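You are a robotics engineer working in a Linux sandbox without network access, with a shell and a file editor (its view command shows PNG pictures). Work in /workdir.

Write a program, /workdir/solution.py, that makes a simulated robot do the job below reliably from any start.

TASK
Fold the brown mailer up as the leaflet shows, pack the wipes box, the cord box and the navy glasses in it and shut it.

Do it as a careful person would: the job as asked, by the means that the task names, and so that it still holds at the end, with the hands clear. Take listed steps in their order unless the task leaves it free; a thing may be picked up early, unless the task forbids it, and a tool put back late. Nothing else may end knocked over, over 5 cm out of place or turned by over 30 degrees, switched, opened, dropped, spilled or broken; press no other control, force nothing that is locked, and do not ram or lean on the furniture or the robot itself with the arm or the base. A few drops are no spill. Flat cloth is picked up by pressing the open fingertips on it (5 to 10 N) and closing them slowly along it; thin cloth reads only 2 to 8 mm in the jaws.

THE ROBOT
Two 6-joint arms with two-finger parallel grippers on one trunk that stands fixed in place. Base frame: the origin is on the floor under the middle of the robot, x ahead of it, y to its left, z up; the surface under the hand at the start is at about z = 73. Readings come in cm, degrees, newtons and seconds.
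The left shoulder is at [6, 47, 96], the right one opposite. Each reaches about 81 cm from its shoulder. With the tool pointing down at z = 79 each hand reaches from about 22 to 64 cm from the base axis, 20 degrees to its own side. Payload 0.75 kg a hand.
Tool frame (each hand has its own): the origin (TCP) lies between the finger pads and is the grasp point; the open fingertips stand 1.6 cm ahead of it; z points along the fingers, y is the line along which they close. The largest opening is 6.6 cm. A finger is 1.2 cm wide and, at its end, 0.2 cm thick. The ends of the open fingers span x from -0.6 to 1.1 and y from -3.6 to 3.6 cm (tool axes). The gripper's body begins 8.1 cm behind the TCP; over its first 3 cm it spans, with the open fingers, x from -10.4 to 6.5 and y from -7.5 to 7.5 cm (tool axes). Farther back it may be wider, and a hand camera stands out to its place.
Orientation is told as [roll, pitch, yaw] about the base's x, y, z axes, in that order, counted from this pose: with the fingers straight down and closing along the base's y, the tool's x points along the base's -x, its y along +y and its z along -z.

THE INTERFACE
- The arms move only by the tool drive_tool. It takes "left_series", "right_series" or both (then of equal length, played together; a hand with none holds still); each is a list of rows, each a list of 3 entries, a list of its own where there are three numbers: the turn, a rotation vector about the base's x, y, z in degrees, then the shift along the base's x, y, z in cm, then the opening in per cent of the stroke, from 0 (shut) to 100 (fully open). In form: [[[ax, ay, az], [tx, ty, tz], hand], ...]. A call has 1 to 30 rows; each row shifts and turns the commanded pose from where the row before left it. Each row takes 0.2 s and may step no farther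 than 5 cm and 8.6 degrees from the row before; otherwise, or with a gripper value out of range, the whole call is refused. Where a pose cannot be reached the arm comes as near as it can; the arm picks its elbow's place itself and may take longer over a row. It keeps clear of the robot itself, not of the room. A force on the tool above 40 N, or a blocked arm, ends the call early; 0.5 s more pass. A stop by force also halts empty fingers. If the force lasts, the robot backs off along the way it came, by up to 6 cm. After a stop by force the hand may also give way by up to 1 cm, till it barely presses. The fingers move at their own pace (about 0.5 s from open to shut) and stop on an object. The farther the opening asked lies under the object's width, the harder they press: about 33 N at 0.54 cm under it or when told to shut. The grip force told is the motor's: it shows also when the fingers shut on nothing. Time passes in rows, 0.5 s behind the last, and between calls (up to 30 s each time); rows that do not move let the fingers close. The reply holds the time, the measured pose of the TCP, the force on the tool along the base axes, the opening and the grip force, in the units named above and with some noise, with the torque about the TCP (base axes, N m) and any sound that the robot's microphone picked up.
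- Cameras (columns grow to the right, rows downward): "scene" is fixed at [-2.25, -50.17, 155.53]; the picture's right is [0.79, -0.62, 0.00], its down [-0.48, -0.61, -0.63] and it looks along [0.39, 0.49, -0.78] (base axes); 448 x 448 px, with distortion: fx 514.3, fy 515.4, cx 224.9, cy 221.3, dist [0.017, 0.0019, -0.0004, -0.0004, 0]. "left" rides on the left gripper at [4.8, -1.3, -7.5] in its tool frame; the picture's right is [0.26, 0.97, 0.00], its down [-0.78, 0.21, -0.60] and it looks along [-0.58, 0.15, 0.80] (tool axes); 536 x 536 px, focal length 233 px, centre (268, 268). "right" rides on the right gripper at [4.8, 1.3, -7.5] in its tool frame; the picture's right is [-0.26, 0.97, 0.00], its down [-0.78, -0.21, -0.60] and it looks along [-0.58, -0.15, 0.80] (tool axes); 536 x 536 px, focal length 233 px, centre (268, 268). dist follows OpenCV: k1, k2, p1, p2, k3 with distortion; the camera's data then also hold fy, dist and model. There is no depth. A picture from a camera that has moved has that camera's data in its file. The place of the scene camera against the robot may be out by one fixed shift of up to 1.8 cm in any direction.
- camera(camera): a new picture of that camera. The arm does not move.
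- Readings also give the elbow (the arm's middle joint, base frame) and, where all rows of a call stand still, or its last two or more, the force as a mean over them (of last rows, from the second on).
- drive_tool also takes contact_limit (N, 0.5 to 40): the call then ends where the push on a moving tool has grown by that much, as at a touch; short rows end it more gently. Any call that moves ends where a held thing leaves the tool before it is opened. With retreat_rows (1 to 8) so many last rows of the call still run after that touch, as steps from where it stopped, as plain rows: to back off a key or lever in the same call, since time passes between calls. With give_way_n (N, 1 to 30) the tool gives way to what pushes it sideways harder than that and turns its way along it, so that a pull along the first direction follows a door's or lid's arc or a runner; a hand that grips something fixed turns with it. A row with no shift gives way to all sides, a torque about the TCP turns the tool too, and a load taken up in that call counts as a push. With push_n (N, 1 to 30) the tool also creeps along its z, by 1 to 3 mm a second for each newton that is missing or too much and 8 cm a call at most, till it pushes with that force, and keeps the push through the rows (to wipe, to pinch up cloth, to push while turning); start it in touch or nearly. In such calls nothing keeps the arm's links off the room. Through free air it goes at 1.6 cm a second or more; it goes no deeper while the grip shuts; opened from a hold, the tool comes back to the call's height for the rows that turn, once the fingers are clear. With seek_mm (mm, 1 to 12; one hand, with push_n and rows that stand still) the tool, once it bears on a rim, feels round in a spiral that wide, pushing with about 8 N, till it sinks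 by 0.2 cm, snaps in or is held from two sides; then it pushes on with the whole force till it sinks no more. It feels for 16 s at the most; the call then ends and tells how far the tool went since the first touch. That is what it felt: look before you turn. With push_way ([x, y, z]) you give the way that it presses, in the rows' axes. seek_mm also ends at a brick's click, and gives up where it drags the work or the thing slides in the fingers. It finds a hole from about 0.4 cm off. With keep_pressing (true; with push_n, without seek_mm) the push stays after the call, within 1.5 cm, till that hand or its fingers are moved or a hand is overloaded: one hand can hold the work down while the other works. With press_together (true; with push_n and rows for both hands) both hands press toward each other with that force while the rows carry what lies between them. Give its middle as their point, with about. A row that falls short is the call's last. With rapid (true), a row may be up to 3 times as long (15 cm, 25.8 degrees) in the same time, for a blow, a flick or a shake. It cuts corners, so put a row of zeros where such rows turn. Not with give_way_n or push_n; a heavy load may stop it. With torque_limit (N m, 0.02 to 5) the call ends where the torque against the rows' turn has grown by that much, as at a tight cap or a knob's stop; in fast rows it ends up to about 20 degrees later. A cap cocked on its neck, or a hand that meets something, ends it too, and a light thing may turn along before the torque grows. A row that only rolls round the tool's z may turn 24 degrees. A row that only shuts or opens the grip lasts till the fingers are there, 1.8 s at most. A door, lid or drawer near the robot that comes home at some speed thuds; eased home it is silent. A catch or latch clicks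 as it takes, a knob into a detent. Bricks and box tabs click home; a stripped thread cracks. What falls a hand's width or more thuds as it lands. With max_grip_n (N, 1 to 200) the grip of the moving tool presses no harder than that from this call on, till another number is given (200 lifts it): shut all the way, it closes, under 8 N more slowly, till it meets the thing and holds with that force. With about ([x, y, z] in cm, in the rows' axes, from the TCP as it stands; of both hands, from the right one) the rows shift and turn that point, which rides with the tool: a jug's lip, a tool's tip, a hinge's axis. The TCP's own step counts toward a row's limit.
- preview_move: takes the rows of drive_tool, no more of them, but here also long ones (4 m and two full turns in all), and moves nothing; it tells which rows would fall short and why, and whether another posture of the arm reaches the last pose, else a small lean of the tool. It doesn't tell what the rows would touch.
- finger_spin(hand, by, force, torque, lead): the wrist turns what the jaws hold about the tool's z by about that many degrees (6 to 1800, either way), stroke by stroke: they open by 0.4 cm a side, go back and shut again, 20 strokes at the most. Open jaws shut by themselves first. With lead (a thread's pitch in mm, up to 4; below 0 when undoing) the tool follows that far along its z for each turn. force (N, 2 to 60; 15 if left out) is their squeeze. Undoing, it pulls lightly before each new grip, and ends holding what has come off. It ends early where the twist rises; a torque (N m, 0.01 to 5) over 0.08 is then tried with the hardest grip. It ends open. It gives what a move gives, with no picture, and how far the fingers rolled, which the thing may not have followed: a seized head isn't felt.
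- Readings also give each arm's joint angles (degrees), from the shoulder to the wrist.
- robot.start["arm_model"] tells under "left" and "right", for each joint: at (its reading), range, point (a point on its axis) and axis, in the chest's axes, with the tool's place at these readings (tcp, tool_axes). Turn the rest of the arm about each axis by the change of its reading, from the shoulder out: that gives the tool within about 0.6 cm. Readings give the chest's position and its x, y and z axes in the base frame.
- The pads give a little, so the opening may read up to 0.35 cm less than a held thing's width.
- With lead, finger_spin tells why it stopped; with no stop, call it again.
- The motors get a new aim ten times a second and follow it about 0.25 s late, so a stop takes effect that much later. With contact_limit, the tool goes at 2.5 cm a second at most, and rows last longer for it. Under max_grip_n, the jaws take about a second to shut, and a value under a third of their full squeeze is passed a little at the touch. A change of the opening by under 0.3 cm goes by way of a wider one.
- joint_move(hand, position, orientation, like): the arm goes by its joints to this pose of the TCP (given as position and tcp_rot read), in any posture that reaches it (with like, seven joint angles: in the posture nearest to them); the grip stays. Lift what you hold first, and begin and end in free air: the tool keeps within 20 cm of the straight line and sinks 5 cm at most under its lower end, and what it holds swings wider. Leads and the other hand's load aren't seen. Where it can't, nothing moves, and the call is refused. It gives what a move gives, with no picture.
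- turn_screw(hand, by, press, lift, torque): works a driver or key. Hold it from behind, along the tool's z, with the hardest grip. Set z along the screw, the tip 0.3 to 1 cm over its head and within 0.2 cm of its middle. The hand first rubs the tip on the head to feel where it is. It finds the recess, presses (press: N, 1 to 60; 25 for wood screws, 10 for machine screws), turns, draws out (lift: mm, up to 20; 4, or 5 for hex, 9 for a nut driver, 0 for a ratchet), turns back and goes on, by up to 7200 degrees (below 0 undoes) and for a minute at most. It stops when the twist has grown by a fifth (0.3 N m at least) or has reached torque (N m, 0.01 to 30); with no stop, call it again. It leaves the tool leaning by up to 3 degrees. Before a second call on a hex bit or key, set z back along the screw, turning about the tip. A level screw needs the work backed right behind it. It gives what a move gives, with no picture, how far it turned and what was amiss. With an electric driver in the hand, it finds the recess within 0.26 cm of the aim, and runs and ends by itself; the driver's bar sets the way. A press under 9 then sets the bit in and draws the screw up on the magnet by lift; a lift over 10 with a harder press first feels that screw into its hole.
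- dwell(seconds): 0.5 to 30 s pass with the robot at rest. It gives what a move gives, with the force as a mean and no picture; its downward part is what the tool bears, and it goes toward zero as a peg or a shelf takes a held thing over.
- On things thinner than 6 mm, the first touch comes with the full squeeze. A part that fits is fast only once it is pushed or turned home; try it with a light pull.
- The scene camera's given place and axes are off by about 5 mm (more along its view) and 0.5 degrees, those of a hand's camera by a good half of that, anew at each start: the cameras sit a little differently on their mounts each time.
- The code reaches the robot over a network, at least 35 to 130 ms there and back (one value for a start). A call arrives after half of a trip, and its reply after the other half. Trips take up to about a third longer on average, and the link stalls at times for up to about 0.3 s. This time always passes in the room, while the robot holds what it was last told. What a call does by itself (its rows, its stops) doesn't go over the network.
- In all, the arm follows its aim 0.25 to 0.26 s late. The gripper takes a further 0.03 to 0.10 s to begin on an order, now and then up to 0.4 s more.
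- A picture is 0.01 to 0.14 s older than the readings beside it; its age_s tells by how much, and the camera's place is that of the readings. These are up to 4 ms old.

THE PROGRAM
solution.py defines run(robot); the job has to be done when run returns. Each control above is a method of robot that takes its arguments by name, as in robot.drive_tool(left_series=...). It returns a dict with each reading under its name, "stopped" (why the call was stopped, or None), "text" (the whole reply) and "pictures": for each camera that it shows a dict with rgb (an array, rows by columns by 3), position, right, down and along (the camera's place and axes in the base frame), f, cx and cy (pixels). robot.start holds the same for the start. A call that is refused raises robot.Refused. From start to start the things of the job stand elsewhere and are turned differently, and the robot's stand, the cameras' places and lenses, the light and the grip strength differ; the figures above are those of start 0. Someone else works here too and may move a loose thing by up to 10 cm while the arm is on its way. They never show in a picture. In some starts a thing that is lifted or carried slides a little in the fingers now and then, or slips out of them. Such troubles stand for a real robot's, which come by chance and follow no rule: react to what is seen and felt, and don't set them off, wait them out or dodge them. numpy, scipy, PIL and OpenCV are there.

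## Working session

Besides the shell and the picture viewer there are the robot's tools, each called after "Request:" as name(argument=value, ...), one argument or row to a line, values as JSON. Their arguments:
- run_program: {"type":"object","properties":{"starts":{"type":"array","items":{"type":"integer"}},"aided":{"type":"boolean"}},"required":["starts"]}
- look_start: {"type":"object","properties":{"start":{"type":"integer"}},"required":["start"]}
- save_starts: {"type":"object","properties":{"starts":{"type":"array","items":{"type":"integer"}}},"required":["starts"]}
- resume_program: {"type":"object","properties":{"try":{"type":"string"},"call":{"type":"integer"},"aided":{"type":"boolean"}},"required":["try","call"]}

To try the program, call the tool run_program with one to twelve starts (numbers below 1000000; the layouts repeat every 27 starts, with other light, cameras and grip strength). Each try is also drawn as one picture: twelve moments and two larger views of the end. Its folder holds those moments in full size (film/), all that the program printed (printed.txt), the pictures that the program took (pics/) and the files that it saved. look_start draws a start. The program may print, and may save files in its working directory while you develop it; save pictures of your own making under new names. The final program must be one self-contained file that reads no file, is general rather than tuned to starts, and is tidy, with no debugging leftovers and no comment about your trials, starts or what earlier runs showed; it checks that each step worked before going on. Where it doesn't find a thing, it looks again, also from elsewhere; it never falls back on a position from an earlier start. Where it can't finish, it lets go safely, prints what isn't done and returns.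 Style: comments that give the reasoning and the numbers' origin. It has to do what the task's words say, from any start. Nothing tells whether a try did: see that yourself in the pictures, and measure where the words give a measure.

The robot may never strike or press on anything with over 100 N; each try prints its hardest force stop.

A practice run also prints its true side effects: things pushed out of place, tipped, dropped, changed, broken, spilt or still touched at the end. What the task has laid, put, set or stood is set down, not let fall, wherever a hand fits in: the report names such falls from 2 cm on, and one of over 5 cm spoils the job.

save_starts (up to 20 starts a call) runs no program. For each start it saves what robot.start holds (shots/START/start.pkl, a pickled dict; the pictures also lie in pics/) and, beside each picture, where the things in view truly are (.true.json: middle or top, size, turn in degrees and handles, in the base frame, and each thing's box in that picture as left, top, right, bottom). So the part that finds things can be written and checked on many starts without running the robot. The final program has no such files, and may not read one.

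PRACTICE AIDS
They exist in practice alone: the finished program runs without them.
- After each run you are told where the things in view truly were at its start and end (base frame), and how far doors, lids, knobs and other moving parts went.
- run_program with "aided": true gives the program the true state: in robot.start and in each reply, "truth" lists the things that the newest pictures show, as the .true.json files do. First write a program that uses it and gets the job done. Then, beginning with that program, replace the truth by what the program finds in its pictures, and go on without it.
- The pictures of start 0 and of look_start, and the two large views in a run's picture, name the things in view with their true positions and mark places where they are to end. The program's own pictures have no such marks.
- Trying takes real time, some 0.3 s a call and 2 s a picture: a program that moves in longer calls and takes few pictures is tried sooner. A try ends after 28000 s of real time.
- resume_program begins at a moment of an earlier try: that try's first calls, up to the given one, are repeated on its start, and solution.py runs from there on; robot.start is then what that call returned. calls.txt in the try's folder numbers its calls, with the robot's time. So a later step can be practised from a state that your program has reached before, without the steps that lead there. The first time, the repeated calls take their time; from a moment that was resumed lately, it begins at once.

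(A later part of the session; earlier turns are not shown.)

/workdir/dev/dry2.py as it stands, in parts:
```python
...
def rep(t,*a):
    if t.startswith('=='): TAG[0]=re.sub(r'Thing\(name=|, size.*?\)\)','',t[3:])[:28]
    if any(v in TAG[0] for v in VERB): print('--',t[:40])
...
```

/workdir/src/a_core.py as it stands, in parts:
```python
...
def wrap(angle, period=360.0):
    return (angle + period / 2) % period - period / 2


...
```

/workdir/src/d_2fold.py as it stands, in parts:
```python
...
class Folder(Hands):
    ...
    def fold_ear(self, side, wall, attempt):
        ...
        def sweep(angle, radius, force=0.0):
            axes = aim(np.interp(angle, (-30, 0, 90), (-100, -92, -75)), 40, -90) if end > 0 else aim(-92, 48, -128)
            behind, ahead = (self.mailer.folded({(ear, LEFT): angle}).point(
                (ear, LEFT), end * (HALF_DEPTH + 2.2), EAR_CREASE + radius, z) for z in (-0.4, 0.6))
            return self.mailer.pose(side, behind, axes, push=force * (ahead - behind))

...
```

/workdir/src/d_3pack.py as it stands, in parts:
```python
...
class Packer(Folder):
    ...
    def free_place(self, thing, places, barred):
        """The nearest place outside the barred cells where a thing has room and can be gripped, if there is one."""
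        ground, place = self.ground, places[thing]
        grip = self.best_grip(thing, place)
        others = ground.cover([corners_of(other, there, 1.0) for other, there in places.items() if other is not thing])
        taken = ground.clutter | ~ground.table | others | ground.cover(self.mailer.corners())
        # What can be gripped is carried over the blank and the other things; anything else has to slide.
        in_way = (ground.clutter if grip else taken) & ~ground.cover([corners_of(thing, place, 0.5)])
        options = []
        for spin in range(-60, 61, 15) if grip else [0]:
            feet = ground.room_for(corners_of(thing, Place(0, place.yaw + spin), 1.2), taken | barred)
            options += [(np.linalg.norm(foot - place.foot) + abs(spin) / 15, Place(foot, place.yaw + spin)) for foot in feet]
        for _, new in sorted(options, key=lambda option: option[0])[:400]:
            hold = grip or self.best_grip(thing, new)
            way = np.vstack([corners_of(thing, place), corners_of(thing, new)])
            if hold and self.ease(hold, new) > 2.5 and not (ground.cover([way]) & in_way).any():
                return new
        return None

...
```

View /workdir/out/a.png

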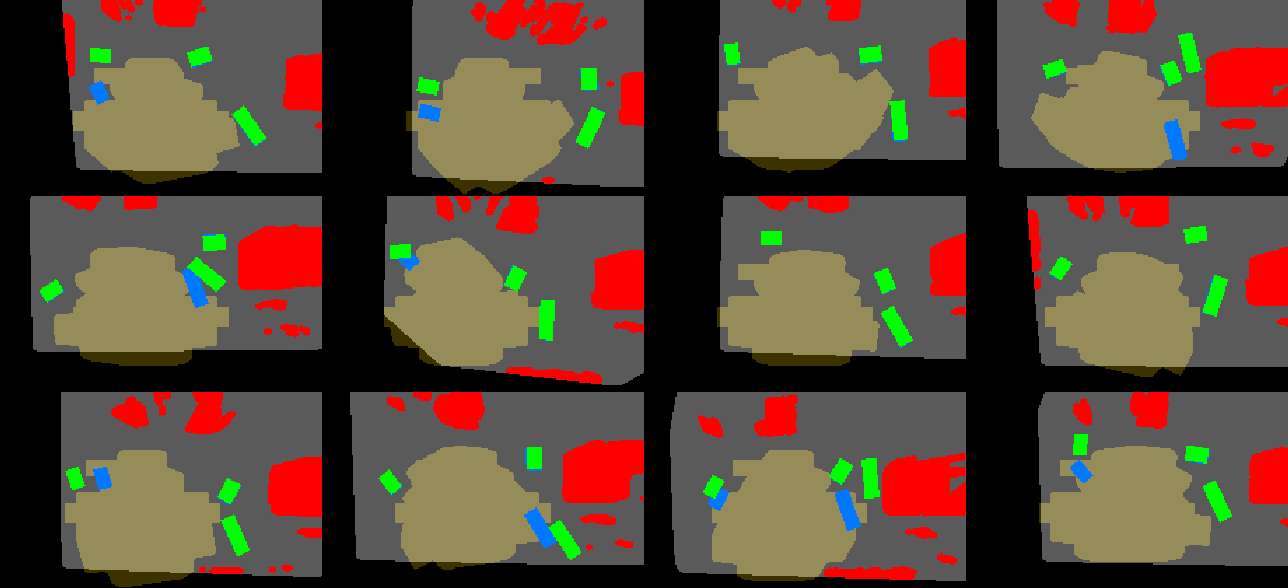

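```bash
cd /workdir; sed -i 's/taken = ground.clutter | ~ground.table | others/taken = ground.clutter | grown(~ground.table, 2) | others/' src/d_3pack.py; sed -i 's/(-100, -92, -75)), 40, -90)/(-100, -92, -75)), 43, -90)/' src/d_2fold.py; ./mk e50
```

```text
(no output)
```

Request:
run_program(
  starts=[0,3,6,9,11,13,19,24],
  aided=true,
)

```text
start 0: the program ran to its end; ended at 209 s after 110 calls; force stops 1, the hardest at 40 N; side effects: none; picture: runs/067_start0/film.png
truly, at the start (base frame, cm): brown mailer middle [28.3, -6.7, 73.1], turned -79.0 degrees; wipes box middle [59.6, -16.7, 73.8], turned 110.0 degrees; brown mailer inside top [28.7, -6.6, 73.3], turned -79.0 degrees; cord box middle [47.1, 19.2, 73.8], turned -152.0 degrees; navy glasses middle [34.8, -34.4, 74.3], turned 35.0 degrees; brown mailer left back ear middle [34.1, 6.4, 73.1], turned to 0.0 degrees (shut 90.0, open 0.0); brown mailer left lid wing middle [42.4, 7.2, 73.1], turned to 0.0 degrees (shut 90.0, open 0.0); brown mailer left outer wall middle [25.9, 6.1, 73.1], turned to -0.0 degrees (shut 90.0, open 0.0); brown mailer left wall top middle [25.2, 9.5, 73.1], turned to -0.0 degrees (shut 90.0, open 0.0); brown mailer left inner wall middle [24.6, 12.9, 73.1], turned to -0.0 degrees (shut 90.0, open 0.0); brown mailer back wall middle [36.5, -5.1, 73.1], turned to -0.0 degrees (shut 90.0, open 0.0); brown mailer lid middle [44.5, -3.6, 73.1], turned to -0.0 degrees (shut 90.0, open 0.0); navy glasses right temple middle [33.9, -34.0, 73.8], turned to 87.6 degrees (shut 88.0, open 0.0); brown mailer left front ear middle [18.1, 3.3, 73.1], turned to -0.0 degrees (shut 90.0, open 0.0); navy glasses left temple middle [34.7, -33.4, 73.2], turned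 to 85.0 degrees (shut 85.0, open 0.0); brown mailer tuck flap middle [52.1, -2.1, 73.1], turned to -0.0 degrees (shut 90.0, open 0.0)
truly, at the end (base frame, cm): brown mailer middle [31.3, 0.0, 73.1], turned -86.0 degrees; wipes box middle [59.6, -16.7, 73.8], turned 110.0 degrees; brown mailer inside top [31.7, 0.0, 73.3], turned -86.0 degrees; cord box middle [60.2, 18.8, 73.8], turned -93.0 degrees; navy glasses middle [34.8, -34.4, 74.3], turned 35.0 degrees; brown mailer left lid wing middle [46.8, 12.0, 74.3], turned to 0.5 degrees (shut 90.0, open 0.0); brown mailer right lid wing middle [48.3, -9.9, 74.3], turned to 0.1 degrees (shut 90.0, open 0.0); brown mailer left back ear middle [38.6, 12.2, 73.2], turned to 0.2 degrees (shut 90.0, open 0.0); brown mailer right back ear middle [40.2, -11.2, 73.2], turned to 0.5 degrees (shut 90.0, open 0.0); brown mailer left inner wall middle [30.0, 19.8, 73.2], turned to -0.0 degrees (shut 90.0, open 0.0); brown mailer left wall top middle [30.2, 16.4, 73.2], turned to 0.0 degrees (shut 90.0, open 0.0); brown mailer right inner wall middle [32.6, -19.9, 73.2], turned to 0.0 degrees (shut 90.0, open 0.0); brown mailer right wall top middle [32.4, -16.5, 73.2], turned to 0.0 degrees (shut 90.0, open 0.0); brown mailer left outer wall middle [30.4, 12.9, 73.2], turned to 0.0 degrees (shut 90.0, open 0.0); brown mailer right outer wall middle [32.1, -13.0, 73.2], turned to 0.2 degrees (shut 90.0, open 0.0); navy glasses left temple middle [34.7, -33.4, 73.2], turned to 85.0 degrees (shut 85.0, open 0.0)
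truly, parts that move: brown mailer left back ear turns from 90 (shut) to 0 (open) degrees: 0 at the start, 0 to 0.2 on the way, 0.2 at the end; brown mailer left lid wing turns from 90 (shut) to 0 (open) degrees: 0 at the start, 0 to 6 on the way, 0.5 at the end; brown mailer left outer wall turns from 90 (shut) to 0 (open) degrees: -0 at the start, -0 to -0 on the way, 0 at the end; brown mailer left wall top turns from 90 (shut) to 0 (open) degrees: -0 at the start, -0 to -0 on the way, 0 at the end; brown mailer left inner wall turns from 90 (shut) to 0 (open) degrees: -0 at the start, -0 to -0 on the way, -0 at the end; brown mailer back wall turns from 90 (shut) to 0 (open) degrees: -0 at the start, -0 to -0 on the way, -0 at the end; brown mailer lid turns from 90 (shut) to 0 (open) degrees: -0 at the start, -0 to 42 on the way, 13.3 at the end; navy glasses right temple turns from 88 (shut) to 0 (open) degrees: 87.6 at the start, 87.6 to 87.6 on the way, 87.6 at the end
ABORT an arm was stopped 209s real 255s; drag(31.5, 1) 1 drag(31.5, 1) 2 an arm was stopped

start 3: the program ran to its end; ended at 320 s after 171 calls; force stops 0; side effects: none; picture: runs/067_start3/film.png
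truly, at the start (base frame, cm): brown mailer middle [27.5, -12.6, 73.1], turned -57.0 degrees; wipes box middle [51.7, -40.2, 73.8], turned -166.0 degrees; brown mailer inside top [27.8, -12.4, 73.3], turned -57.0 degrees; navy glasses middle [34.6, -40.8, 74.3], turned -25.0 degrees; brown mailer left back ear middle [28.0, 1.7, 73.1], turned to 0.0 degrees (shut 90.0, open 0.0); brown mailer left outer wall middle [20.4, -1.7, 73.1], turned to -0.0 degrees (shut 90.0, open 0.0); brown mailer back wall middle [34.5, -8.1, 73.1], turned to -0.0 degrees (shut 90.0, open 0.0); brown mailer left lid wing middle [35.3, 5.5, 73.1], turned to 0.0 degrees (shut 90.0, open 0.0); brown mailer left wall top middle [18.5, 1.2, 73.1], turned to -0.0 degrees (shut 90.0, open 0.0); brown mailer lid middle [41.3, -3.7, 73.1], turned to -0.0 degrees (shut 90.0, open 0.0); brown mailer left inner wall middle [16.7, 4.1, 73.1], turned to -0.0 degrees (shut 90.0, open 0.0); brown mailer front wall middle [20.5, -17.1, 73.1], turned to 0.0 degrees (shut 90.0, open 0.0); navy glasses right temple middle [34.5, -39.8, 73.8], turned to 87.6 degrees (shut 88.0, open 0.0); brown mailer tuck flap middle [47.8, 0.5, 73.1], turned to -0.0 degrees (shut 90.0, open 0.0); navy glasses left temple middle [35.4, -40.2, 73.2], turned to 85.0 degrees (shut 85.0, open 0.0); brown mailer right back ear middle [40.7, -18.1, 73.1], turned to 0.0 degrees (shut 90.0, open 0.0)
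truly, at the end (base frame, cm): brown mailer middle [30.8, -2.3, 73.2], turned -89.0 degrees; wipes box middle [51.7, -40.2, 73.8], turned -166.0 degrees; brown mailer inside top [31.2, -2.3, 73.3], turned -89.0 degrees; cord box middle [53.9, 16.6, 73.8], turned 48.0 degrees; navy glasses middle [34.6, -40.8, 74.3], turned -25.0 degrees; brown mailer right inner wall middle [31.3, -22.2, 73.2], turned to -0.0 degrees (shut 90.0, open 0.0); brown mailer left inner wall middle [30.4, 17.6, 73.2], turned to 0.0 degrees (shut 90.0, open 0.0); brown mailer right wall top middle [31.2, -18.8, 73.2], turned to -0.0 degrees (shut 90.0, open 0.0); brown mailer left wall top middle [30.4, 14.2, 73.2], turned to 0.0 degrees (shut 90.0, open 0.0); brown mailer right outer wall middle [31.1, -15.3, 73.2], turned to 0.0 degrees (shut 90.0, open 0.0); brown mailer left outer wall middle [30.5, 10.7, 73.2], turned to 0.1 degrees (shut 90.0, open 0.0); brown mailer right back ear middle [39.2, -13.9, 73.2], turned to 0.3 degrees (shut 90.0, open 0.0); brown mailer left back ear middle [38.7, 9.6, 73.2], turned to 0.3 degrees (shut 90.0, open 0.0); brown mailer right front ear middle [22.9, -14.3, 73.2], turned to 0.0 degrees (shut 90.0, open 0.0); brown mailer left front ear middle [22.4, 9.2, 73.2], turned to 0.1 degrees (shut 90.0, open 0.0); brown mailer right lid wing middle [47.3, -13.0, 74.4], turned to 0.3 degrees (shut 90.0, open 0.0)
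truly, parts that move: brown mailer left back ear turns from 90 (shut) to 0 (open) degrees: 0 at the start, -0.1 to 0.3 on the way, 0.3 at the end; brown mailer left outer wall turns from 90 (shut) to 0 (open) degrees: -0 at the start, -0 to 0.1 on the way, 0.1 at the end; brown mailer back wall turns from 90 (shut) to 0 (open) degrees: -0 at the start, -0 to -0 on the way, -0 at the end; brown mailer left lid wing turns from 90 (shut) to 0 (open) degrees: 0 at the start, 0 to 0.2 on the way, 0.2 at the end; brown mailer left wall top turns from 90 (shut) to 0 (open) degrees: -0 at the start, -0 to -0 on the way, 0 at the end; brown mailer lid turns from 90 (shut) to 0 (open) degrees: -0 at the start, -0 to 43.1 on the way, 13.9 at the end; brown mailer left inner wall turns from 90 (shut) to 0 (open) degrees: -0 at the start, -0 to -0 on the way, 0 at the end; brown mailer front wall turns from 90 (shut) to 0 (open) degrees: 0 at the start, 0 to 0.1 on the way, 0.1 at the end
ABORT could not raise back 320s real 380s; drag(31.5, -2) 1 drag(31.5, -2) 2 an arm was stopped raise_back(-1,) 1 an arm was stopped raise_back(-1,) 2 an arm was stopped raise_back(-1,) 3 an arm was stopped

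start 6: the program ran to its end; ended at 74 s after 45 calls; force stops 1, the hardest at 56 N; side effects: none; picture: runs/067_start6/film.png
truly, at the start (base frame, cm): brown mailer middle [33.1, 7.9, 73.1], turned -111.0 degrees; wipes box middle [52.9, -18.6, 73.8], turned 24.0 degrees; brown mailer inside top [33.5, 7.7, 73.3], turned -111.0 degrees; cord box middle [54.8, 22.9, 73.8], turned 107.0 degrees; navy glasses middle [29.0, -20.0, 74.3], turned 15.0 degrees; brown mailer left outer wall middle [37.8, 20.0, 73.1], turned to -0.0 degrees (shut 90.0, open 0.0); brown mailer left back ear middle [44.9, 15.9, 73.1], turned to 0.0 degrees (shut 90.0, open 0.0); brown mailer left wall top middle [39.0, 23.2, 73.1], turned to -0.0 degrees (shut 90.0, open 0.0); brown mailer back wall middle [40.8, 4.9, 73.1], turned to -0.0 degrees (shut 90.0, open 0.0); brown mailer left front ear middle [29.7, 21.8, 73.1], turned to -0.0 degrees (shut 90.0, open 0.0); brown mailer left inner wall middle [40.2, 26.4, 73.1], turned to -0.0 degrees (shut 90.0, open 0.0); brown mailer left lid wing middle [52.4, 12.2, 73.1], turned to 0.0 degrees (shut 90.0, open 0.0); navy glasses right temple middle [28.3, -19.2, 73.8], turned to 87.6 degrees (shut 88.0, open 0.0); brown mailer front wall middle [25.4, 10.8, 73.1], turned to 0.0 degrees (shut 90.0, open 0.0); navy glasses left temple middle [29.2, -19.0, 73.2], turned to 85.0 degrees (shut 85.0, open 0.0); brown mailer right inner wall middle [25.9, -10.7, 73.1], turned to -0.0 degrees (shut 90.0, open 0.0)
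truly, at the end (base frame, cm): brown mailer middle [33.1, 7.9, 73.1], turned -111.0 degrees; wipes box middle [52.9, -18.6, 73.8], turned 24.0 degrees; brown mailer inside top [33.5, 7.7, 73.3], turned -111.0 degrees; cord box middle [54.8, 22.9, 73.8], turned 107.0 degrees; navy glasses middle [29.6, -38.0, 74.5], turned 65.0 degrees; brown mailer right lid wing middle [44.4, -8.3, 73.1], turned to 0.0 degrees (shut 90.0, open 0.0); brown mailer right back ear middle [36.5, -6.1, 73.1], turned to 0.0 degrees (shut 90.0, open 0.0); brown mailer left lid wing middle [52.4, 12.2, 73.1], turned to 0.0 degrees (shut 90.0, open 0.0); brown mailer left back ear middle [44.9, 15.9, 73.1], turned to 0.0 degrees (shut 90.0, open 0.0); brown mailer left inner wall middle [40.2, 26.4, 73.1], turned to -0.0 degrees (shut 90.0, open 0.0); brown mailer right inner wall middle [25.9, -10.7, 73.1], turned to -0.0 degrees (shut 90.0, open 0.0); brown mailer right wall top middle [27.1, -7.5, 73.1], turned to -0.0 degrees (shut 90.0, open 0.0); brown mailer left wall top middle [39.0, 23.2, 73.1], turned to -0.0 degrees (shut 90.0, open 0.0); brown mailer right outer wall middle [28.4, -4.3, 73.1], turned to -0.0 degrees (shut 90.0, open 0.0); brown mailer left outer wall middle [37.8, 20.0, 73.1], turned to -0.0 degrees (shut 90.0, open 0.0); leaflet middle [74.4, 8.1, 86.3], turned -93.0 degrees
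truly, parts that move: brown mailer left outer wall turns from 90 (shut) to 0 (open) degrees: -0 at the start, -0 to -0 on the way, -0 at the end; brown mailer left back ear turns from 90 (shut) to 0 (open) degrees: 0 at the start, 0 to 0 on the way, 0 at the end; brown mailer left wall top turns from 90 (shut) to 0 (open) degrees: -0 at the start, -0 to -0 on the way, -0 at the end; brown mailer back wall turns from 90 (shut) to 0 (open) degrees: -0 at the start, -0 to -0 on the way, -0 at the end; brown mailer left front ear turns from 90 (shut) to 0 (open) degrees: -0 at the start, -0 to -0 on the way, -0 at the end; brown mailer left inner wall turns from 90 (shut) to 0 (open) degrees: -0 at the start, -0 to -0 on the way, -0 at the end; brown mailer left lid wing turns from 90 (shut) to 0 (open) degrees: 0 at the start, 0 to 0 on the way, 0 at the end; navy glasses right temple turns from 88 (shut) to 0 (open) degrees: 87.6 at the start, 87.6 to 87.7 on the way, 87.7 at the end
ABORT an arm was stopped 74s real 93s; an arm was stopped

start 9: the program ran to its end; ended at 270 s after 155 calls; force stops 0; side effects: none; picture: runs/067_start9/film.png
truly, at the start (base frame, cm): brown mailer middle [33.6, 11.9, 73.1], turned -87.0 degrees; wipes box middle [62.7, -22.3, 73.8], turned 90.0 degrees; brown mailer inside top [34.0, 11.9, 73.3], turned -87.0 degrees; cord box middle [46.2, 36.0, 73.8], turned -56.0 degrees; navy glasses middle [46.8, -15.2, 74.3], turned 19.0 degrees; brown mailer left outer wall middle [32.9, 24.9, 73.1], turned to -0.0 degrees (shut 90.0, open 0.0); brown mailer left wall top middle [32.7, 28.3, 73.1], turned to -0.0 degrees (shut 90.0, open 0.0); brown mailer left inner wall middle [32.5, 31.7, 73.1], turned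 to -0.0 degrees (shut 90.0, open 0.0); brown mailer left back ear middle [41.1, 24.1, 73.1], turned to 0.0 degrees (shut 90.0, open 0.0); brown mailer left front ear middle [24.8, 23.2, 73.1], turned to -0.0 degrees (shut 90.0, open 0.0); brown mailer back wall middle [41.9, 12.3, 73.1], turned to -0.0 degrees (shut 90.0, open 0.0); brown mailer front wall middle [25.4, 11.4, 73.1], turned to -0.0 degrees (shut 90.0, open 0.0); brown mailer left lid wing middle [49.4, 23.8, 73.1], turned to 0.0 degrees (shut 90.0, open 0.0); brown mailer lid middle [50.0, 12.8, 73.1], turned to -0.0 degrees (shut 90.0, open 0.0); strap tin middle [31.3, -46.5, 74.0], turned -90.0 degrees; brown mailer right back ear middle [42.4, 0.6, 73.1], turned to 0.0 degrees (shut 90.0, open 0.0)
truly, at the end (base frame, cm): brown mailer middle [31.1, 1.0, 73.2], turned -90.0 degrees; wipes box middle [62.7, -22.3, 73.8], turned 90.0 degrees; brown mailer inside top [31.5, 1.0, 73.3], turned -90.0 degrees; cord box middle [46.2, 36.0, 73.8], turned -56.0 degrees; navy glasses middle [51.2, -19.8, 74.3], turned 49.0 degrees; brown mailer right inner wall middle [31.2, -18.9, 73.2], turned to 0.0 degrees (shut 90.0, open 0.0); brown mailer left inner wall middle [31.0, 20.9, 73.2], turned to -0.0 degrees (shut 90.0, open 0.0); brown mailer right wall top middle [31.2, -15.5, 73.2], turned to 0.0 degrees (shut 90.0, open 0.0); brown mailer left wall top middle [31.0, 17.5, 73.2], turned to -0.0 degrees (shut 90.0, open 0.0); brown mailer right outer wall middle [31.2, -12.0, 73.2], turned to 0.0 degrees (shut 90.0, open 0.0); brown mailer left outer wall middle [31.1, 14.0, 73.2], turned to 0.0 degrees (shut 90.0, open 0.0); brown mailer right back ear middle [39.4, -10.7, 73.2], turned to 0.4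 degrees (shut 90.0, open 0.0); brown mailer left back ear middle [39.2, 12.8, 73.2], turned to 0.3 degrees (shut 90.0, open 0.0); brown mailer right front ear middle [23.0, -10.8, 73.2], turned to 0.0 degrees (shut 90.0, open 0.0); brown mailer left front ear middle [22.9, 12.7, 73.2], turned to 0.0 degrees (shut 90.0, open 0.0); brown mailer right lid wing middle [47.5, -9.9, 74.1], turned to 0.2 degrees (shut 90.0, open 0.0)
truly, parts that move: brown mailer left outer wall turns from 90 (shut) to 0 (open) degrees: -0 at the start, -0 to -0 on the way, 0 at the end; brown mailer left wall top turns from 90 (shut) to 0 (open) degrees: -0 at the start, -0 to -0 on the way, -0 at the end; brown mailer left inner wall turns from 90 (shut) to 0 (open) degrees: -0 at the start, -0 to -0 on the way, -0 at the end; brown mailer left back ear turns from 90 (shut) to 0 (open) degrees: 0 at the start, 0 to 0.3 on the way, 0.3 at the end; brown mailer left front ear turns from 90 (shut) to 0 (open) degrees: -0 at the start, -0 to -0 on the way, 0 at the end; brown mailer back wall turns from 90 (shut) to 0 (open) degrees: -0 at the start, -0 to 0.1 on the way, -0 at the end; brown mailer front wall turns from 90 (shut) to 0 (open) degrees: -0 at the start, -0 to -0 on the way, 0 at the end; brown mailer left lid wing turns from 90 (shut) to 0 (open) degrees: 0 at the start, 0 to 8.7 on the way, -0 at the end
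ABORT could not raise back 270s real 334s; drag(31.5, 1) 1 an arm was stopped raise_back(1,) 1 an arm was stopped raise_back(1,) 2 an arm was stopped raise_back(1,) 3 an arm was stopped

start 11: the program ran to its end; ended at 140 s after 74 calls; force stops 0; side effects: none; picture: runs/067_start11/film.png
truly, at the start (base frame, cm): brown mailer middle [33.2, -4.8, 73.1], turned -96.0 degrees; wipes box middle [50.6, -30.5, 73.8], turned 26.0 degrees; brown mailer inside top [33.6, -4.8, 73.3], turned -96.0 degrees; cord box middle [65.1, 10.6, 73.8], turned 89.0 degrees; navy glasses middle [34.5, -35.0, 74.3], turned 31.0 degrees; navy glasses right temple middle [33.6, -34.5, 73.8], turned to 87.6 degrees (shut 88.0, open 0.0); navy glasses left temple middle [34.4, -34.0, 73.2], turned to 85.0 degrees (shut 85.0, open 0.0); brown mailer left outer wall middle [34.6, 8.2, 73.1], turned to -0.0 degrees (shut 90.0, open 0.0); brown mailer left back ear middle [42.6, 6.1, 73.1], turned to 0.0 degrees (shut 90.0, open 0.0); brown mailer left wall top middle [34.9, 11.6, 73.1], turned to -0.0 degrees (shut 90.0, open 0.0); brown mailer back wall middle [41.5, -5.6, 73.1], turned to -0.0 degrees (shut 90.0, open 0.0); brown mailer left front ear middle [26.3, 7.8, 73.1], turned to -0.0 degrees (shut 90.0, open 0.0); brown mailer front wall middle [25.0, -3.9, 73.1], turned to -0.0 degrees (shut 90.0, open 0.0); brown mailer left inner wall middle [35.3, 15.0, 73.1], turned to -0.0 degrees (shut 90.0, open 0.0); brown mailer right inner wall middle [31.2, -24.6, 73.1], turned to -0.0 degrees (shut 90.0, open 0.0); sun stick middle [31.3, -51.5, 74.2], turned -94.0 degrees
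truly, at the end (base frame, cm): brown mailer middle [31.0, -1.2, 73.2], turned -85.0 degrees; wipes box middle [50.6, -30.5, 73.8], turned 26.0 degrees; brown mailer inside top [31.4, -1.1, 73.3], turned -85.0 degrees; cord box middle [65.1, 10.6, 73.8], turned 89.0 degrees; navy glasses middle [34.5, -35.0, 74.3], turned 31.0 degrees; brown mailer right lid wing middle [46.9, -10.8, 78.4], turned to 0.2 degrees (shut 90.0, open 0.0); brown mailer left lid wing middle [45.0, 11.1, 78.4], turned to 1.0 degrees (shut 90.0, open 0.0); brown mailer right back ear middle [40.0, -12.2, 74.2], turned to 0.4 degrees (shut 90.0, open 0.0); brown mailer left back ear middle [37.9, 11.3, 74.2], turned to 0.3 degrees (shut 90.0, open 0.0); brown mailer right inner wall middle [32.8, -21.0, 73.2], turned to -0.0 degrees (shut 90.0, open 0.0); brown mailer right wall top middle [32.5, -17.6, 73.2], turned to -0.0 degrees (shut 90.0, open 0.0); brown mailer left inner wall middle [29.2, 18.7, 73.2], turned to -0.0 degrees (shut 90.0, open 0.0); brown mailer left wall top middle [29.5, 15.3, 73.2], turned to -0.0 degrees (shut 90.0, open 0.0); brown mailer right outer wall middle [32.1, -14.1, 73.2], turned to 0.0 degrees (shut 90.0, open 0.0); brown mailer left outer wall middle [29.8, 11.8, 73.2], turned to 0.0 degrees (shut 90.0, open 0.0); navy glasses left temple middle [34.4, -34.0, 73.2], turned to 85.0 degrees (shut 85.0, open 0.0)
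truly, parts that move: navy glasses right temple turns from 88 (shut) to 0 (open) degrees: 87.6 at the start, 87.6 to 87.6 on the way, 87.6 at the end; navy glasses left temple turns from 85 (shut) to 0 (open) degrees: 85 at the start, 85 to 85 on the way, 85 at the end; brown mailer left outer wall turns from 90 (shut) to 0 (open) degrees: -0 at the start, -0 to 0.1 on the way, 0 at the end; brown mailer left back ear turns from 90 (shut) to 0 (open) degrees: 0 at the start, 0 to 0.3 on the way, 0.3 at the end; brown mailer left wall top turns from 90 (shut) to 0 (open) degrees: -0 at the start, -0 to -0 on the way, -0 at the end; brown mailer back wall turns from 90 (shut) to 0 (open) degrees: -0 at the start, -0 to 62.7 on the way, 20.5 at the end; brown mailer left front ear turns from 90 (shut) to 0 (open) degrees: -0 at the start, -0 to -0 on the way, 0 at the end; brown mailer front wall turns from 90 (shut) to 0 (open) degrees: -0 at the start, -0 to 0.1 on the way, 0.1 at the end
ABORT an arm was stopped 140s real 179s; an arm was stopped

start 13: the program ran to its end; ended at 53 s after 31 calls; force stops 0; side effects: none; picture: runs/067_start13/film.png
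truly, at the start (base frame, cm): brown mailer middle [30.9, -3.3, 73.1], turned -117.0 degrees; wipes box middle [65.9, -27.4, 73.8], turned -81.0 degrees; brown mailer inside top [31.3, -3.4, 73.3], turned -117.0 degrees; cord box middle [54.0, 20.9, 73.8], turned -30.0 degrees; navy glasses middle [44.1, -34.1, 74.3], turned -17.0 degrees; brown mailer right lid wing middle [40.6, -20.5, 73.1], turned to 0.0 degrees (shut 90.0, open 0.0); brown mailer right back ear middle [32.9, -17.4, 73.1], turned to 0.0 degrees (shut 90.0, open 0.0); navy glasses right temple middle [43.8, -33.1, 73.8], turned to 87.6 degrees (shut 88.0, open 0.0); brown mailer right wall top middle [23.5, -18.0, 73.1], turned to -0.0 degrees (shut 90.0, open 0.0); brown mailer right outer wall middle [25.0, -14.9, 73.1], turned to -0.0 degrees (shut 90.0, open 0.0); brown mailer right inner wall middle [21.9, -21.0, 73.1], turned to -0.0 degrees (shut 90.0, open 0.0); navy glasses left temple middle [44.8, -33.4, 73.2], turned to 85.0 degrees (shut 85.0, open 0.0); brown mailer lid middle [45.6, -10.7, 73.1], turned to -0.0 degrees (shut 90.0, open 0.0); brown mailer back wall middle [38.3, -7.0, 73.1], turned to -0.0 degrees (shut 90.0, open 0.0); brown mailer tuck flap middle [52.5, -14.2, 73.1], turned to -0.0 degrees (shut 90.0, open 0.0); brown mailer left front ear middle [29.0, 10.9, 73.1], turned to -0.0 degrees (shut 90.0, open 0.0)
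truly, at the end (base frame, cm): brown mailer middle [30.9, -3.3, 73.1], turned -117.0 degrees; wipes box middle [65.9, -27.4, 73.8], turned -81.0 degrees; brown mailer inside top [31.3, -3.4, 73.3], turned -117.0 degrees; cord box middle [54.0, 20.9, 73.8], turned -30.0 degrees; navy glasses middle [44.1, -34.1, 74.3], turned -17.0 degrees; navy glasses right temple middle [43.8, -33.1, 73.8], turned to 87.6 degrees (shut 88.0, open 0.0); brown mailer right lid wing middle [40.6, -20.5, 73.1], turned to 0.0 degrees (shut 90.0, open 0.0); navy glasses left temple middle [44.8, -33.4, 73.2], turned to 85.0 degrees (shut 85.0, open 0.0); brown mailer right back ear middle [32.9, -17.4, 73.1], turned to 0.0 degrees (shut 90.0, open 0.0); brown mailer left inner wall middle [39.9, 14.5, 73.1], turned to -0.0 degrees (shut 90.0, open 0.0); brown mailer right inner wall middle [21.9, -21.0, 73.1], turned to -0.0 degrees (shut 90.0, open 0.0); brown mailer right wall top middle [23.5, -18.0, 73.1], turned to -0.0 degrees (shut 90.0, open 0.0); brown mailer left wall top middle [38.4, 11.4, 73.1], turned to -0.0 degrees (shut 90.0, open 0.0); brown mailer right outer wall middle [25.0, -14.9, 73.1], turned to -0.0 degrees (shut 90.0, open 0.0); brown mailer left front ear middle [29.0, 10.9, 73.1], turned to -0.0 degrees (shut 90.0, open 0.0); brown mailer lid middle [45.6, -10.7, 73.1], turned to -0.0 degrees (shut 90.0, open 0.0)
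truly, parts that move: brown mailer right lid wing turns from 90 (shut) to 0 (open) degrees: 0 at the start, 0 to 0 on the way, 0 at the end; brown mailer right back ear turns from 90 (shut) to 0 (open) degrees: 0 at the start, 0 to 0 on the way, 0 at the end; navy glasses right temple turns from 88 (shut) to 0 (open) degrees: 87.6 at the start, 87.6 to 87.6 on the way, 87.6 at the end; brown mailer right wall top turns from 90 (shut) to 0 (open) degrees: -0 at the start, -0 to -0 on the way, -0 at the end; brown mailer right outer wall turns from 90 (shut) to 0 (open) degrees: -0 at the start, -0 to -0 on the way, -0 at the end; brown mailer right inner wall turns from 90 (shut) to 0 (open) degrees: -0 at the start, -0 to -0 on the way, -0 at the end; navy glasses left temple turns from 85 (shut) to 0 (open) degrees: 85 at the start, 85 to 85 on the way, 85 at the end; brown mailer lid turns from 90 (shut) to 0 (open) degrees: -0 at the start, -0 to -0 on the way, -0 at the end
CRASH (job,restore(job))
         ~~~~^^^^^^^^^^^^^^^^^^
  File "solution.py", line 1729, in main
    job.do()
    ~~~~~~^^
  File "solution.py", line 1617, in do
    self.fold_tray(*self.make_room(views))
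                    ~~~~~~~~~~~~~~^^^^^^^
  File "solution.py", line 1452, in make_room
    self.places[thing] = seen or self.find(thing)
                                 ~~~~~~~~~^^^^^^^
  File "solution.py", line 1319, in find
    for point in [self.places[thing].foot] * (thing in self.places) + points:
                  ~~~~~~~~~~~^^^^^^^
KeyError: Thing(name='wipes box', size=(7.5, 5.0, 1.6))
 52s real 67s;

start 19: the program ran to its end; ended at 333 s after 189 calls; force stops 0; side effects: order box is still touched; picture: runs/067_start19/film.png
truly, at the start (base frame, cm): brown mailer middle [36.2, 0.2, 73.1], turned -59.0 degrees; wipes box middle [62.2, -20.8, 73.8], turned -98.0 degrees; brown mailer inside top [36.5, 0.4, 73.3], turned -59.0 degrees; cord box middle [53.9, 32.4, 73.8], turned -155.0 degrees; navy glasses middle [40.0, -29.0, 74.3], turned 27.0 degrees; brown mailer right front ear middle [35.3, -14.1, 73.1], turned to -0.0 degrees (shut 90.0, open 0.0); brown mailer left outer wall middle [29.5, 11.3, 73.1], turned to -0.0 degrees (shut 90.0, open 0.0); brown mailer left back ear middle [37.1, 14.5, 73.1], turned to 0.0 degrees (shut 90.0, open 0.0); brown mailer left wall top middle [27.7, 14.3, 73.1], turned to -0.0 degrees (shut 90.0, open 0.0); brown mailer front wall middle [29.1, -4.1, 73.1], turned to 0.0 degrees (shut 90.0, open 0.0); brown mailer right outer wall middle [42.9, -10.9, 73.1], turned to -0.0 degrees (shut 90.0, open 0.0); brown mailer right wall top middle [44.7, -13.9, 73.1], turned to -0.0 degrees (shut 90.0, open 0.0); brown mailer back wall middle [43.3, 4.5, 73.1], turned to -0.0 degrees (shut 90.0, open 0.0); brown mailer left front ear middle [23.1, 6.0, 73.1], turned to -0.0 degrees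 (shut 90.0, open 0.0); brown mailer left inner wall middle [25.9, 17.2, 73.1], turned to -0.0 degrees (shut 90.0, open 0.0); navy glasses right temple middle [39.2, -28.5, 73.8], turned to 87.6 degrees (shut 88.0, open 0.0)
truly, at the end (base frame, cm): brown mailer middle [36.4, 0.6, 73.1], turned -89.0 degrees; wipes box middle [62.2, -20.8, 73.8], turned -98.0 degrees; brown mailer inside top [36.8, 0.6, 73.3], turned -89.0 degrees; cord box middle [53.9, 32.4, 73.8], turned -155.0 degrees; navy glasses middle [40.0, -29.0, 74.3], turned 27.0 degrees; brown mailer back wall middle [44.6, 0.8, 74.0], turned to 15.0 degrees (shut 90.0, open 0.0); brown mailer front wall middle [28.2, 0.4, 73.4], turned to 5.2 degrees (shut 90.0, open 0.0); brown mailer right back ear middle [44.8, -11.0, 73.9], turned to -1.0 degrees (shut 90.0, open 0.0); brown mailer right outer wall middle [36.7, -12.4, 73.2], turned to 0.6 degrees (shut 90.0, open 0.0); brown mailer lid middle [51.6, 0.9, 77.8], turned to 22.6 degrees (shut 90.0, open 0.0); brown mailer right front ear middle [28.5, -11.3, 73.4], turned to 0.1 degrees (shut 90.0, open 0.0); brown mailer left back ear middle [44.2, 12.5, 73.9], turned to -0.5 degrees (shut 90.0, open 0.0); brown mailer right wall top middle [36.8, -15.9, 73.2], turned to 0.5 degrees (shut 90.0, open 0.0); brown mailer left outer wall middle [36.1, 13.6, 73.2], turned to 0.6 degrees (shut 90.0, open 0.0); brown mailer right lid wing middle [51.8, -10.1, 77.8], turned to 0.1 degrees (shut 90.0, open 0.0); brown mailer left front ear middle [28.0, 12.2, 73.4], turned to 0.1 degrees (shut 90.0, open 0.0)
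truly, parts that move: brown mailer right front ear turns from 90 (shut) to 0 (open) degrees: -0 at the start, -0 to 0.1 on the way, 0.1 at the end; brown mailer left outer wall turns from 90 (shut) to 0 (open) degrees: -0 at the start, -0 to 2.5 on the way, 0.6 at the end; brown mailer left back ear turns from 90 (shut) to 0 (open) degrees: 0 at the start, -0.5 to 0.3 on the way, -0.5 at the end; brown mailer left wall top turns from 90 (shut) to 0 (open) degrees: -0 at the start, -0 to 0.6 on the way, 0.5 at the end; brown mailer front wall turns from 90 (shut) to 0 (open) degrees: 0 at the start, 0 to 22.4 on the way, 5.2 at the end; brown mailer right outer wall turns from 90 (shut) to 0 (open) degrees: -0 at the start, -0 to 2.6 on the way, 0.6 at the end; brown mailer right wall top turns from 90 (shut) to 0 (open) degrees: -0 at the start, -0 to 0.5 on the way, 0.5 at the end; brown mailer back wall turns from 90 (shut) to 0 (open) degrees: -0 at the start, -0 to 72.6 on the way, 15 at the end
ABORT could not tip blank 333s real 446s; drag(31.5, 1) 1 an arm was stopped tip_blank(1,) 1 tip_blank(1,) 2 tip_blank(1,) 3

start 24: the program ran to its end; ended at 301 s after 173 calls; force stops 0; side effects: none; picture: runs/067_start24/film.png
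truly, at the start (base frame, cm): brown mailer middle [24.7, 6.8, 73.1], turned -90.0 degrees; wipes box middle [51.3, -16.0, 73.8], turned 146.0 degrees; brown mailer inside top [25.1, 6.8, 73.3], turned -90.0 degrees; cord box middle [42.2, 28.0, 73.8], turned -29.0 degrees; navy glasses middle [37.7, -18.1, 74.3], turned 19.0 degrees; brown mailer left lid wing middle [41.2, 17.7, 73.1], turned to 0.0 degrees (shut 90.0, open 0.0); brown mailer left back ear middle [32.9, 18.5, 73.1], turned to 0.0 degrees (shut 90.0, open 0.0); brown mailer lid middle [41.2, 6.7, 73.1], turned to -0.0 degrees (shut 90.0, open 0.0); brown mailer back wall middle [33.0, 6.7, 73.1], turned to -0.0 degrees (shut 90.0, open 0.0); brown mailer left outer wall middle [24.8, 19.8, 73.1], turned to -0.0 degrees (shut 90.0, open 0.0); brown mailer left wall top middle [24.8, 23.3, 73.1], turned to -0.0 degrees (shut 90.0, open 0.0); brown mailer tuck flap middle [48.9, 6.6, 73.1], turned to -0.0 degrees (shut 90.0, open 0.0); navy glasses right temple middle [36.9, -17.5, 73.8], turned to 87.6 degrees (shut 88.0, open 0.0); brown mailer left inner wall middle [24.8, 26.7, 73.1], turned to -0.0 degrees (shut 90.0, open 0.0); navy glasses left temple middle [37.8, -17.2, 73.2], turned to 85.0 degrees (shut 85.0, open 0.0); brown mailer right inner wall middle [24.6, -13.1, 73.1], turned to -0.0 degrees (shut 90.0, open 0.0)
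truly, at the end (base frame, cm): brown mailer middle [31.1, -0.3, 73.2], turned -92.0 degrees; wipes box middle [60.4, -15.9, 73.8], turned 179.0 degrees; brown mailer inside top [31.5, -0.3, 73.3], turned -92.0 degrees; cord box middle [42.2, 28.0, 73.8], turned -29.0 degrees; navy glasses middle [52.8, -26.6, 74.3], turned 3.0 degrees; brown mailer left inner wall middle [31.8, 19.6, 73.2], turned to -0.0 degrees (shut 90.0, open 0.0); brown mailer right inner wall middle [30.4, -20.2, 73.2], turned to -0.0 degrees (shut 90.0, open 0.0); brown mailer left wall top middle [31.7, 16.2, 73.2], turned to 0.0 degrees (shut 90.0, open 0.0); brown mailer right wall top middle [30.5, -16.8, 73.1], turned to 0.0 degrees (shut 90.0, open 0.0); brown mailer left outer wall middle [31.6, 12.7, 73.2], turned to 0.0 degrees (shut 90.0, open 0.0); brown mailer right outer wall middle [30.6, -13.3, 73.2], turned to -0.0 degrees (shut 90.0, open 0.0); brown mailer left back ear middle [39.7, 11.1, 73.2], turned to 0.3 degrees (shut 90.0, open 0.0); brown mailer right back ear middle [38.8, -12.3, 73.2], turned to 0.3 degrees (shut 90.0, open 0.0); brown mailer left front ear middle [23.4, 11.7, 73.2], turned to 0.0 degrees (shut 90.0, open 0.0); brown mailer right front ear middle [22.5, -11.8, 73.2], turned to 0.0 degrees (shut 90.0, open 0.0); brown mailer left lid wing middle [47.8, 10.1, 74.2], turned to 0.2 degrees (shut 90.0, open 0.0)
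truly, parts that move: brown mailer left lid wing turns from 90 (shut) to 0 (open) degrees: 0 at the start, 0 to 0.2 on the way, 0.2 at the end; brown mailer left back ear turns from 90 (shut) to 0 (open) degrees: 0 at the start, 0 to 0.3 on the way, 0.3 at the end; brown mailer lid turns from 90 (shut) to 0 (open) degrees: -0 at the start, -0 to 40.9 on the way, 12.6 at the end; brown mailer back wall turns from 90 (shut) to 0 (open) degrees: -0 at the start, -0 to -0 on the way, 0 at the end; brown mailer left outer wall turns from 90 (shut) to 0 (open) degrees: -0 at the start, -0 to -0 on the way, 0 at the end; brown mailer left wall top turns from 90 (shut) to 0 (open) degrees: -0 at the start, -0 to -0 on the way, 0 at the end; brown mailer tuck flap turns from 90 (shut) to 0 (open) degrees: -0 at the start, -0 to -0 on the way, -0 at the end; navy glasses right temple turns from 88 (shut) to 0 (open) degrees: 87.6 at the start, 87.6 to 87.7 on the way, 87.7 at the end
ABORT could not raise back 301s real 355s; drag(31.5, -1) 1 an arm was stopped an arm was stopped raise_back(-1,) 1 an arm was stopped raise_back(-1,) 2 an arm was stopped raise_back(-1,) 3 an arm was stopped
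```

```bash
cd /workdir; cat > r <<'P'
#!/bin/bash
# r RUN_START [from-regex] [lines]
f=$(ls runs/$(printf %03d ${1%_*})_start${1#*_}/rep.txt)
sed -n "/${2:-.}/,\$p" $f | grep -v 'look: |$' | head -${3:-30} | cut -c1-${4:-170}
P
chmod +x r; ./r 67_0 'drag' 26; echo; ./r 67_3 'raise_back' 6; echo; ./r 67_6 aside 12; echo; ./r 67_9 'raise_back' 5; echo;  ./r 67_11 raise_back 12; echo; ./r 67_19 'raise_back' 24
```

```text
48 == drag(31.5, 1) 0 t79 |
57 look: | M(30.8,-1.0,5.7)
57 == drag(31.5, 1) 1 t102 |
68 look: | M(31.1,0.1,3.1)
68 == drag(31.5, 1) 2 t126 |
79 == lift_lid(1,) 0 t151 |
84 held: r p[9.9 1.3 0.3] e[-0.1 -0.1 -0.3] F[-2 -2 19] g0.0 |
90 touch: l p[18.1 8.2 0.6] e[0. -0.2 0.1] F[0 1 0] g6.43 |
92 up: l p[14.9 8.2 5.6] e[-0.1 0. -0.1] F[8 2 2] g6.53 | l=42 wL=6
98 look: | l=13 wL=0
98 == raise_back(1,) 0 t186 |
101 held: r p[-1.6 -2.7 0.3] e[-0.1 -0.2 -0.3] F[2 2 19] g0.0 |
  # 104 ['stopped in row 12 (left hand): the force on the tool passed its limit at 40 N (the readings are from after the stop); the commanded pose is now the measured one
104 !! an arm was stopped t195 l p[23.3 9.6 0.7] e[0. 0. 0.] F[3 -3 0] g0.0 r p[-1.6 -2.7 0.3] e[0. 0. 0.] F[0 -2 4] g0.0 |
110 ABORT an arm was stopped: |

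100 == raise_back(-1,) 0 t195 |
102 held: l p[-1.4 2.5 0.4] e[0.1 -0.1 -0.2] F[-1 4 22] g0.0 |
105 !! an arm was stopped t203 l p[-1.5 2.5 0.4] e[0.1 -0.1 -0.2] F[-1 2 24] g0.0 r p[23.3 -9.5 0.8] e[0.2 -0.5 0.3] F[-8 -10 13] g0.0 |
116 look: | M(30.8,-2.8,1.0)
116 == raise_back(-1,) 1 t221 |
120 held: l p[-1.5 2.8 0.4] e[-0. 0.2 -0.2] F[2 -6 22] g0.0 |

31 == move_aside('navy glasses') 0 t50 |
  33 navy glasses at [ 29.8 -19.8] 14 err [0.15 0.09] -1
33 aside Place(foot=([30., -37., 73.]), yaw=59): |
  35 navy glasses at [ 29.8 -19.8] 16 err [0.15 0.09] 1
39 grip: r p[3.8 -29.5 0.8] e[0.1 -0.2 -0.1] F[0 1 0] g4.47 |
  # 41 ['stopped in row 6 (right hand): the force on the tool passed its limit at 56 N (the readings are from after the stop); the commanded pose is now the measured one'
41 !! an arm was stopped t66 l p[-4.5 19.8 15. ] e[0. 0. 0.] F[0 0 0] g6.6 r p[12.1 -46.8 2.4] e[0. 0. 0.] F[-1 1 6] g4.44 |
45 ABORT an arm was stopped: |

86 == raise_back(1,) 0 t154 |
88 held: r p[-1.2 -2.4 0.5] e[0.3 0.1 -0.1] F[0 -1 22] g0.0 |
91 !! an arm was stopped t162 l p[23.5 9.6 0.7] e[0.4 0.5 0.2] F[-8 9 7] g0.0 r p[-1.3 -2.5 0.4] e[0.3 0.1 -0.1] F[1 -2 20] g0.0 | M(31.3,1.2,0.9)
102 == raise_back(1,) 1 t179 |
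106 held: r p[-1.3 -2.7 0.5] e[0.2 -0.2 -0.1] F[-3 -5 22] g0.0 |

59 == raise_back(1,) 0 t107 |
61 held: r p[-1.3 -2.3 0.6] e[0.2 0.2 0. ] F[-2 -4 25] g0.0 |
67 peg15: l p[22.9 6.9 3.7] e[-0.2 0.9 -1.5] F[4 3 -2] g0.0 | b=5 l=22
68 peg: l p[8.3 6. 16.5] e[-0.6 0. -0.7] F[4 1 -1] g0.0 | b=63 l=34 t=2
69 !! an arm was stopped t127 l p[19.6 9.7 6.9] e[-1.3 -0.6 -0.9] F[3 -1 -2] g0.0 r p[-1.3 -2.4 0.6] e[0.2 0.3 0. ] F[-3 -6 27] g0.0 | b=23 l=16
74 ABORT an arm was stopped: | M(30.3,-1.5,4.0) b=20

69 == raise_back(1,) 0 t131 |
72 held: r p[-1.3 -2.6 0.4] e[0.2 -0.1 -0.2] F[-2 -4 24] g0.0 |
78 peg15: l p[22.9 7. 4. ] e[-0. 1. -1.5] F[3 1 -2] g0.0 | b=6 l=23
79 peg: l p[8.8 6.6 16.4] e[0.3 0.6 -0.9] F[3 0 0] g0.0 | b=58 l=37
80 !! an arm was stopped t151 l p[20.3 10.5 7. ] e[-0.3 0.2 -1.1] F[2 -2 -2] g0.0 r p[-1.3 -2.7 0.4] e[0.2 -0.1 -0.2] F[0 -3 25] g0.0 | b=23 l=18
90 look: | M(31.2,0.1,4.0)
90 == drag(38.0, 1) 0 t167 |
102 look: | M(37.0,0.9,0.1)
102 == tip_blank(1,) 0 t193 |
106 held: r p[-7. -0.2 0.4] e[0. -0.1 -0.2] F[2 0 16] g0.0 | b=20
112 tipped: l p[-4.7 6.3 22.5] e[0.1 -0. -0.2] F[2 0 0] g0.0 r p[-7. -0.2 0.4] e[0. -0.1 -0.2] F[1 1 15] g0.0 | M(36.6,0.9,0.1) f=22 b=73 l=33 t=2 oL=2 oR=2 tilt23
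113 off: | M(37.0,0.9,0.1) f=2 b=12 l=28 oR=1 tilt2
118 held: r p[2.5 -1.2 0.4] e[0. -0.2 -0.2] F[1 -1 17] g0.0 | f=5
125 == tip_blank(1,) 1 t232 |
128 held: r p[-7.1 0.1 0.4] e[-0.1 0.1 -0.2] F[0 -1 20] g0.0 | f=3 tilt3
130 look: | tilt3
133 tipped: l p[-8.8 6.5 21.3] e[0.1 0.2 0. ] F[1 -1 0] g0.0 r p[-7.1 0.1 0.4] e[-0.1 0.1 -0.2] F[0 -1 23] g0.0 | f=1 tilt1
134 off: | l=23 tilt1
138 held: r p[2.7 -1.2 0.4] e[0.2 -0.1 -0.2] F[-2 -4 22] g0.0 | M(37.0,0.7,0.6) f=5
145 == tip_blank(1,) 2 t264 |
148 held: r p[-7.2 -0. 0.4] e[-0.2 0. -0.2] F[-2 -3 22] g0.0 | b=14 tilt4
150 look: | tilt4
155 tipped: l p[-10.4 6.4 21.9] e[0.2 -0. 0.6] F[0 -1 0] g0.0 r p[-7.2 -0. 0.4] e[-0.2 0. -0.2] F[-2 -2 22] g0.0 | f=1 l=50 tilt1
156 off: | l=23 tilt1
```

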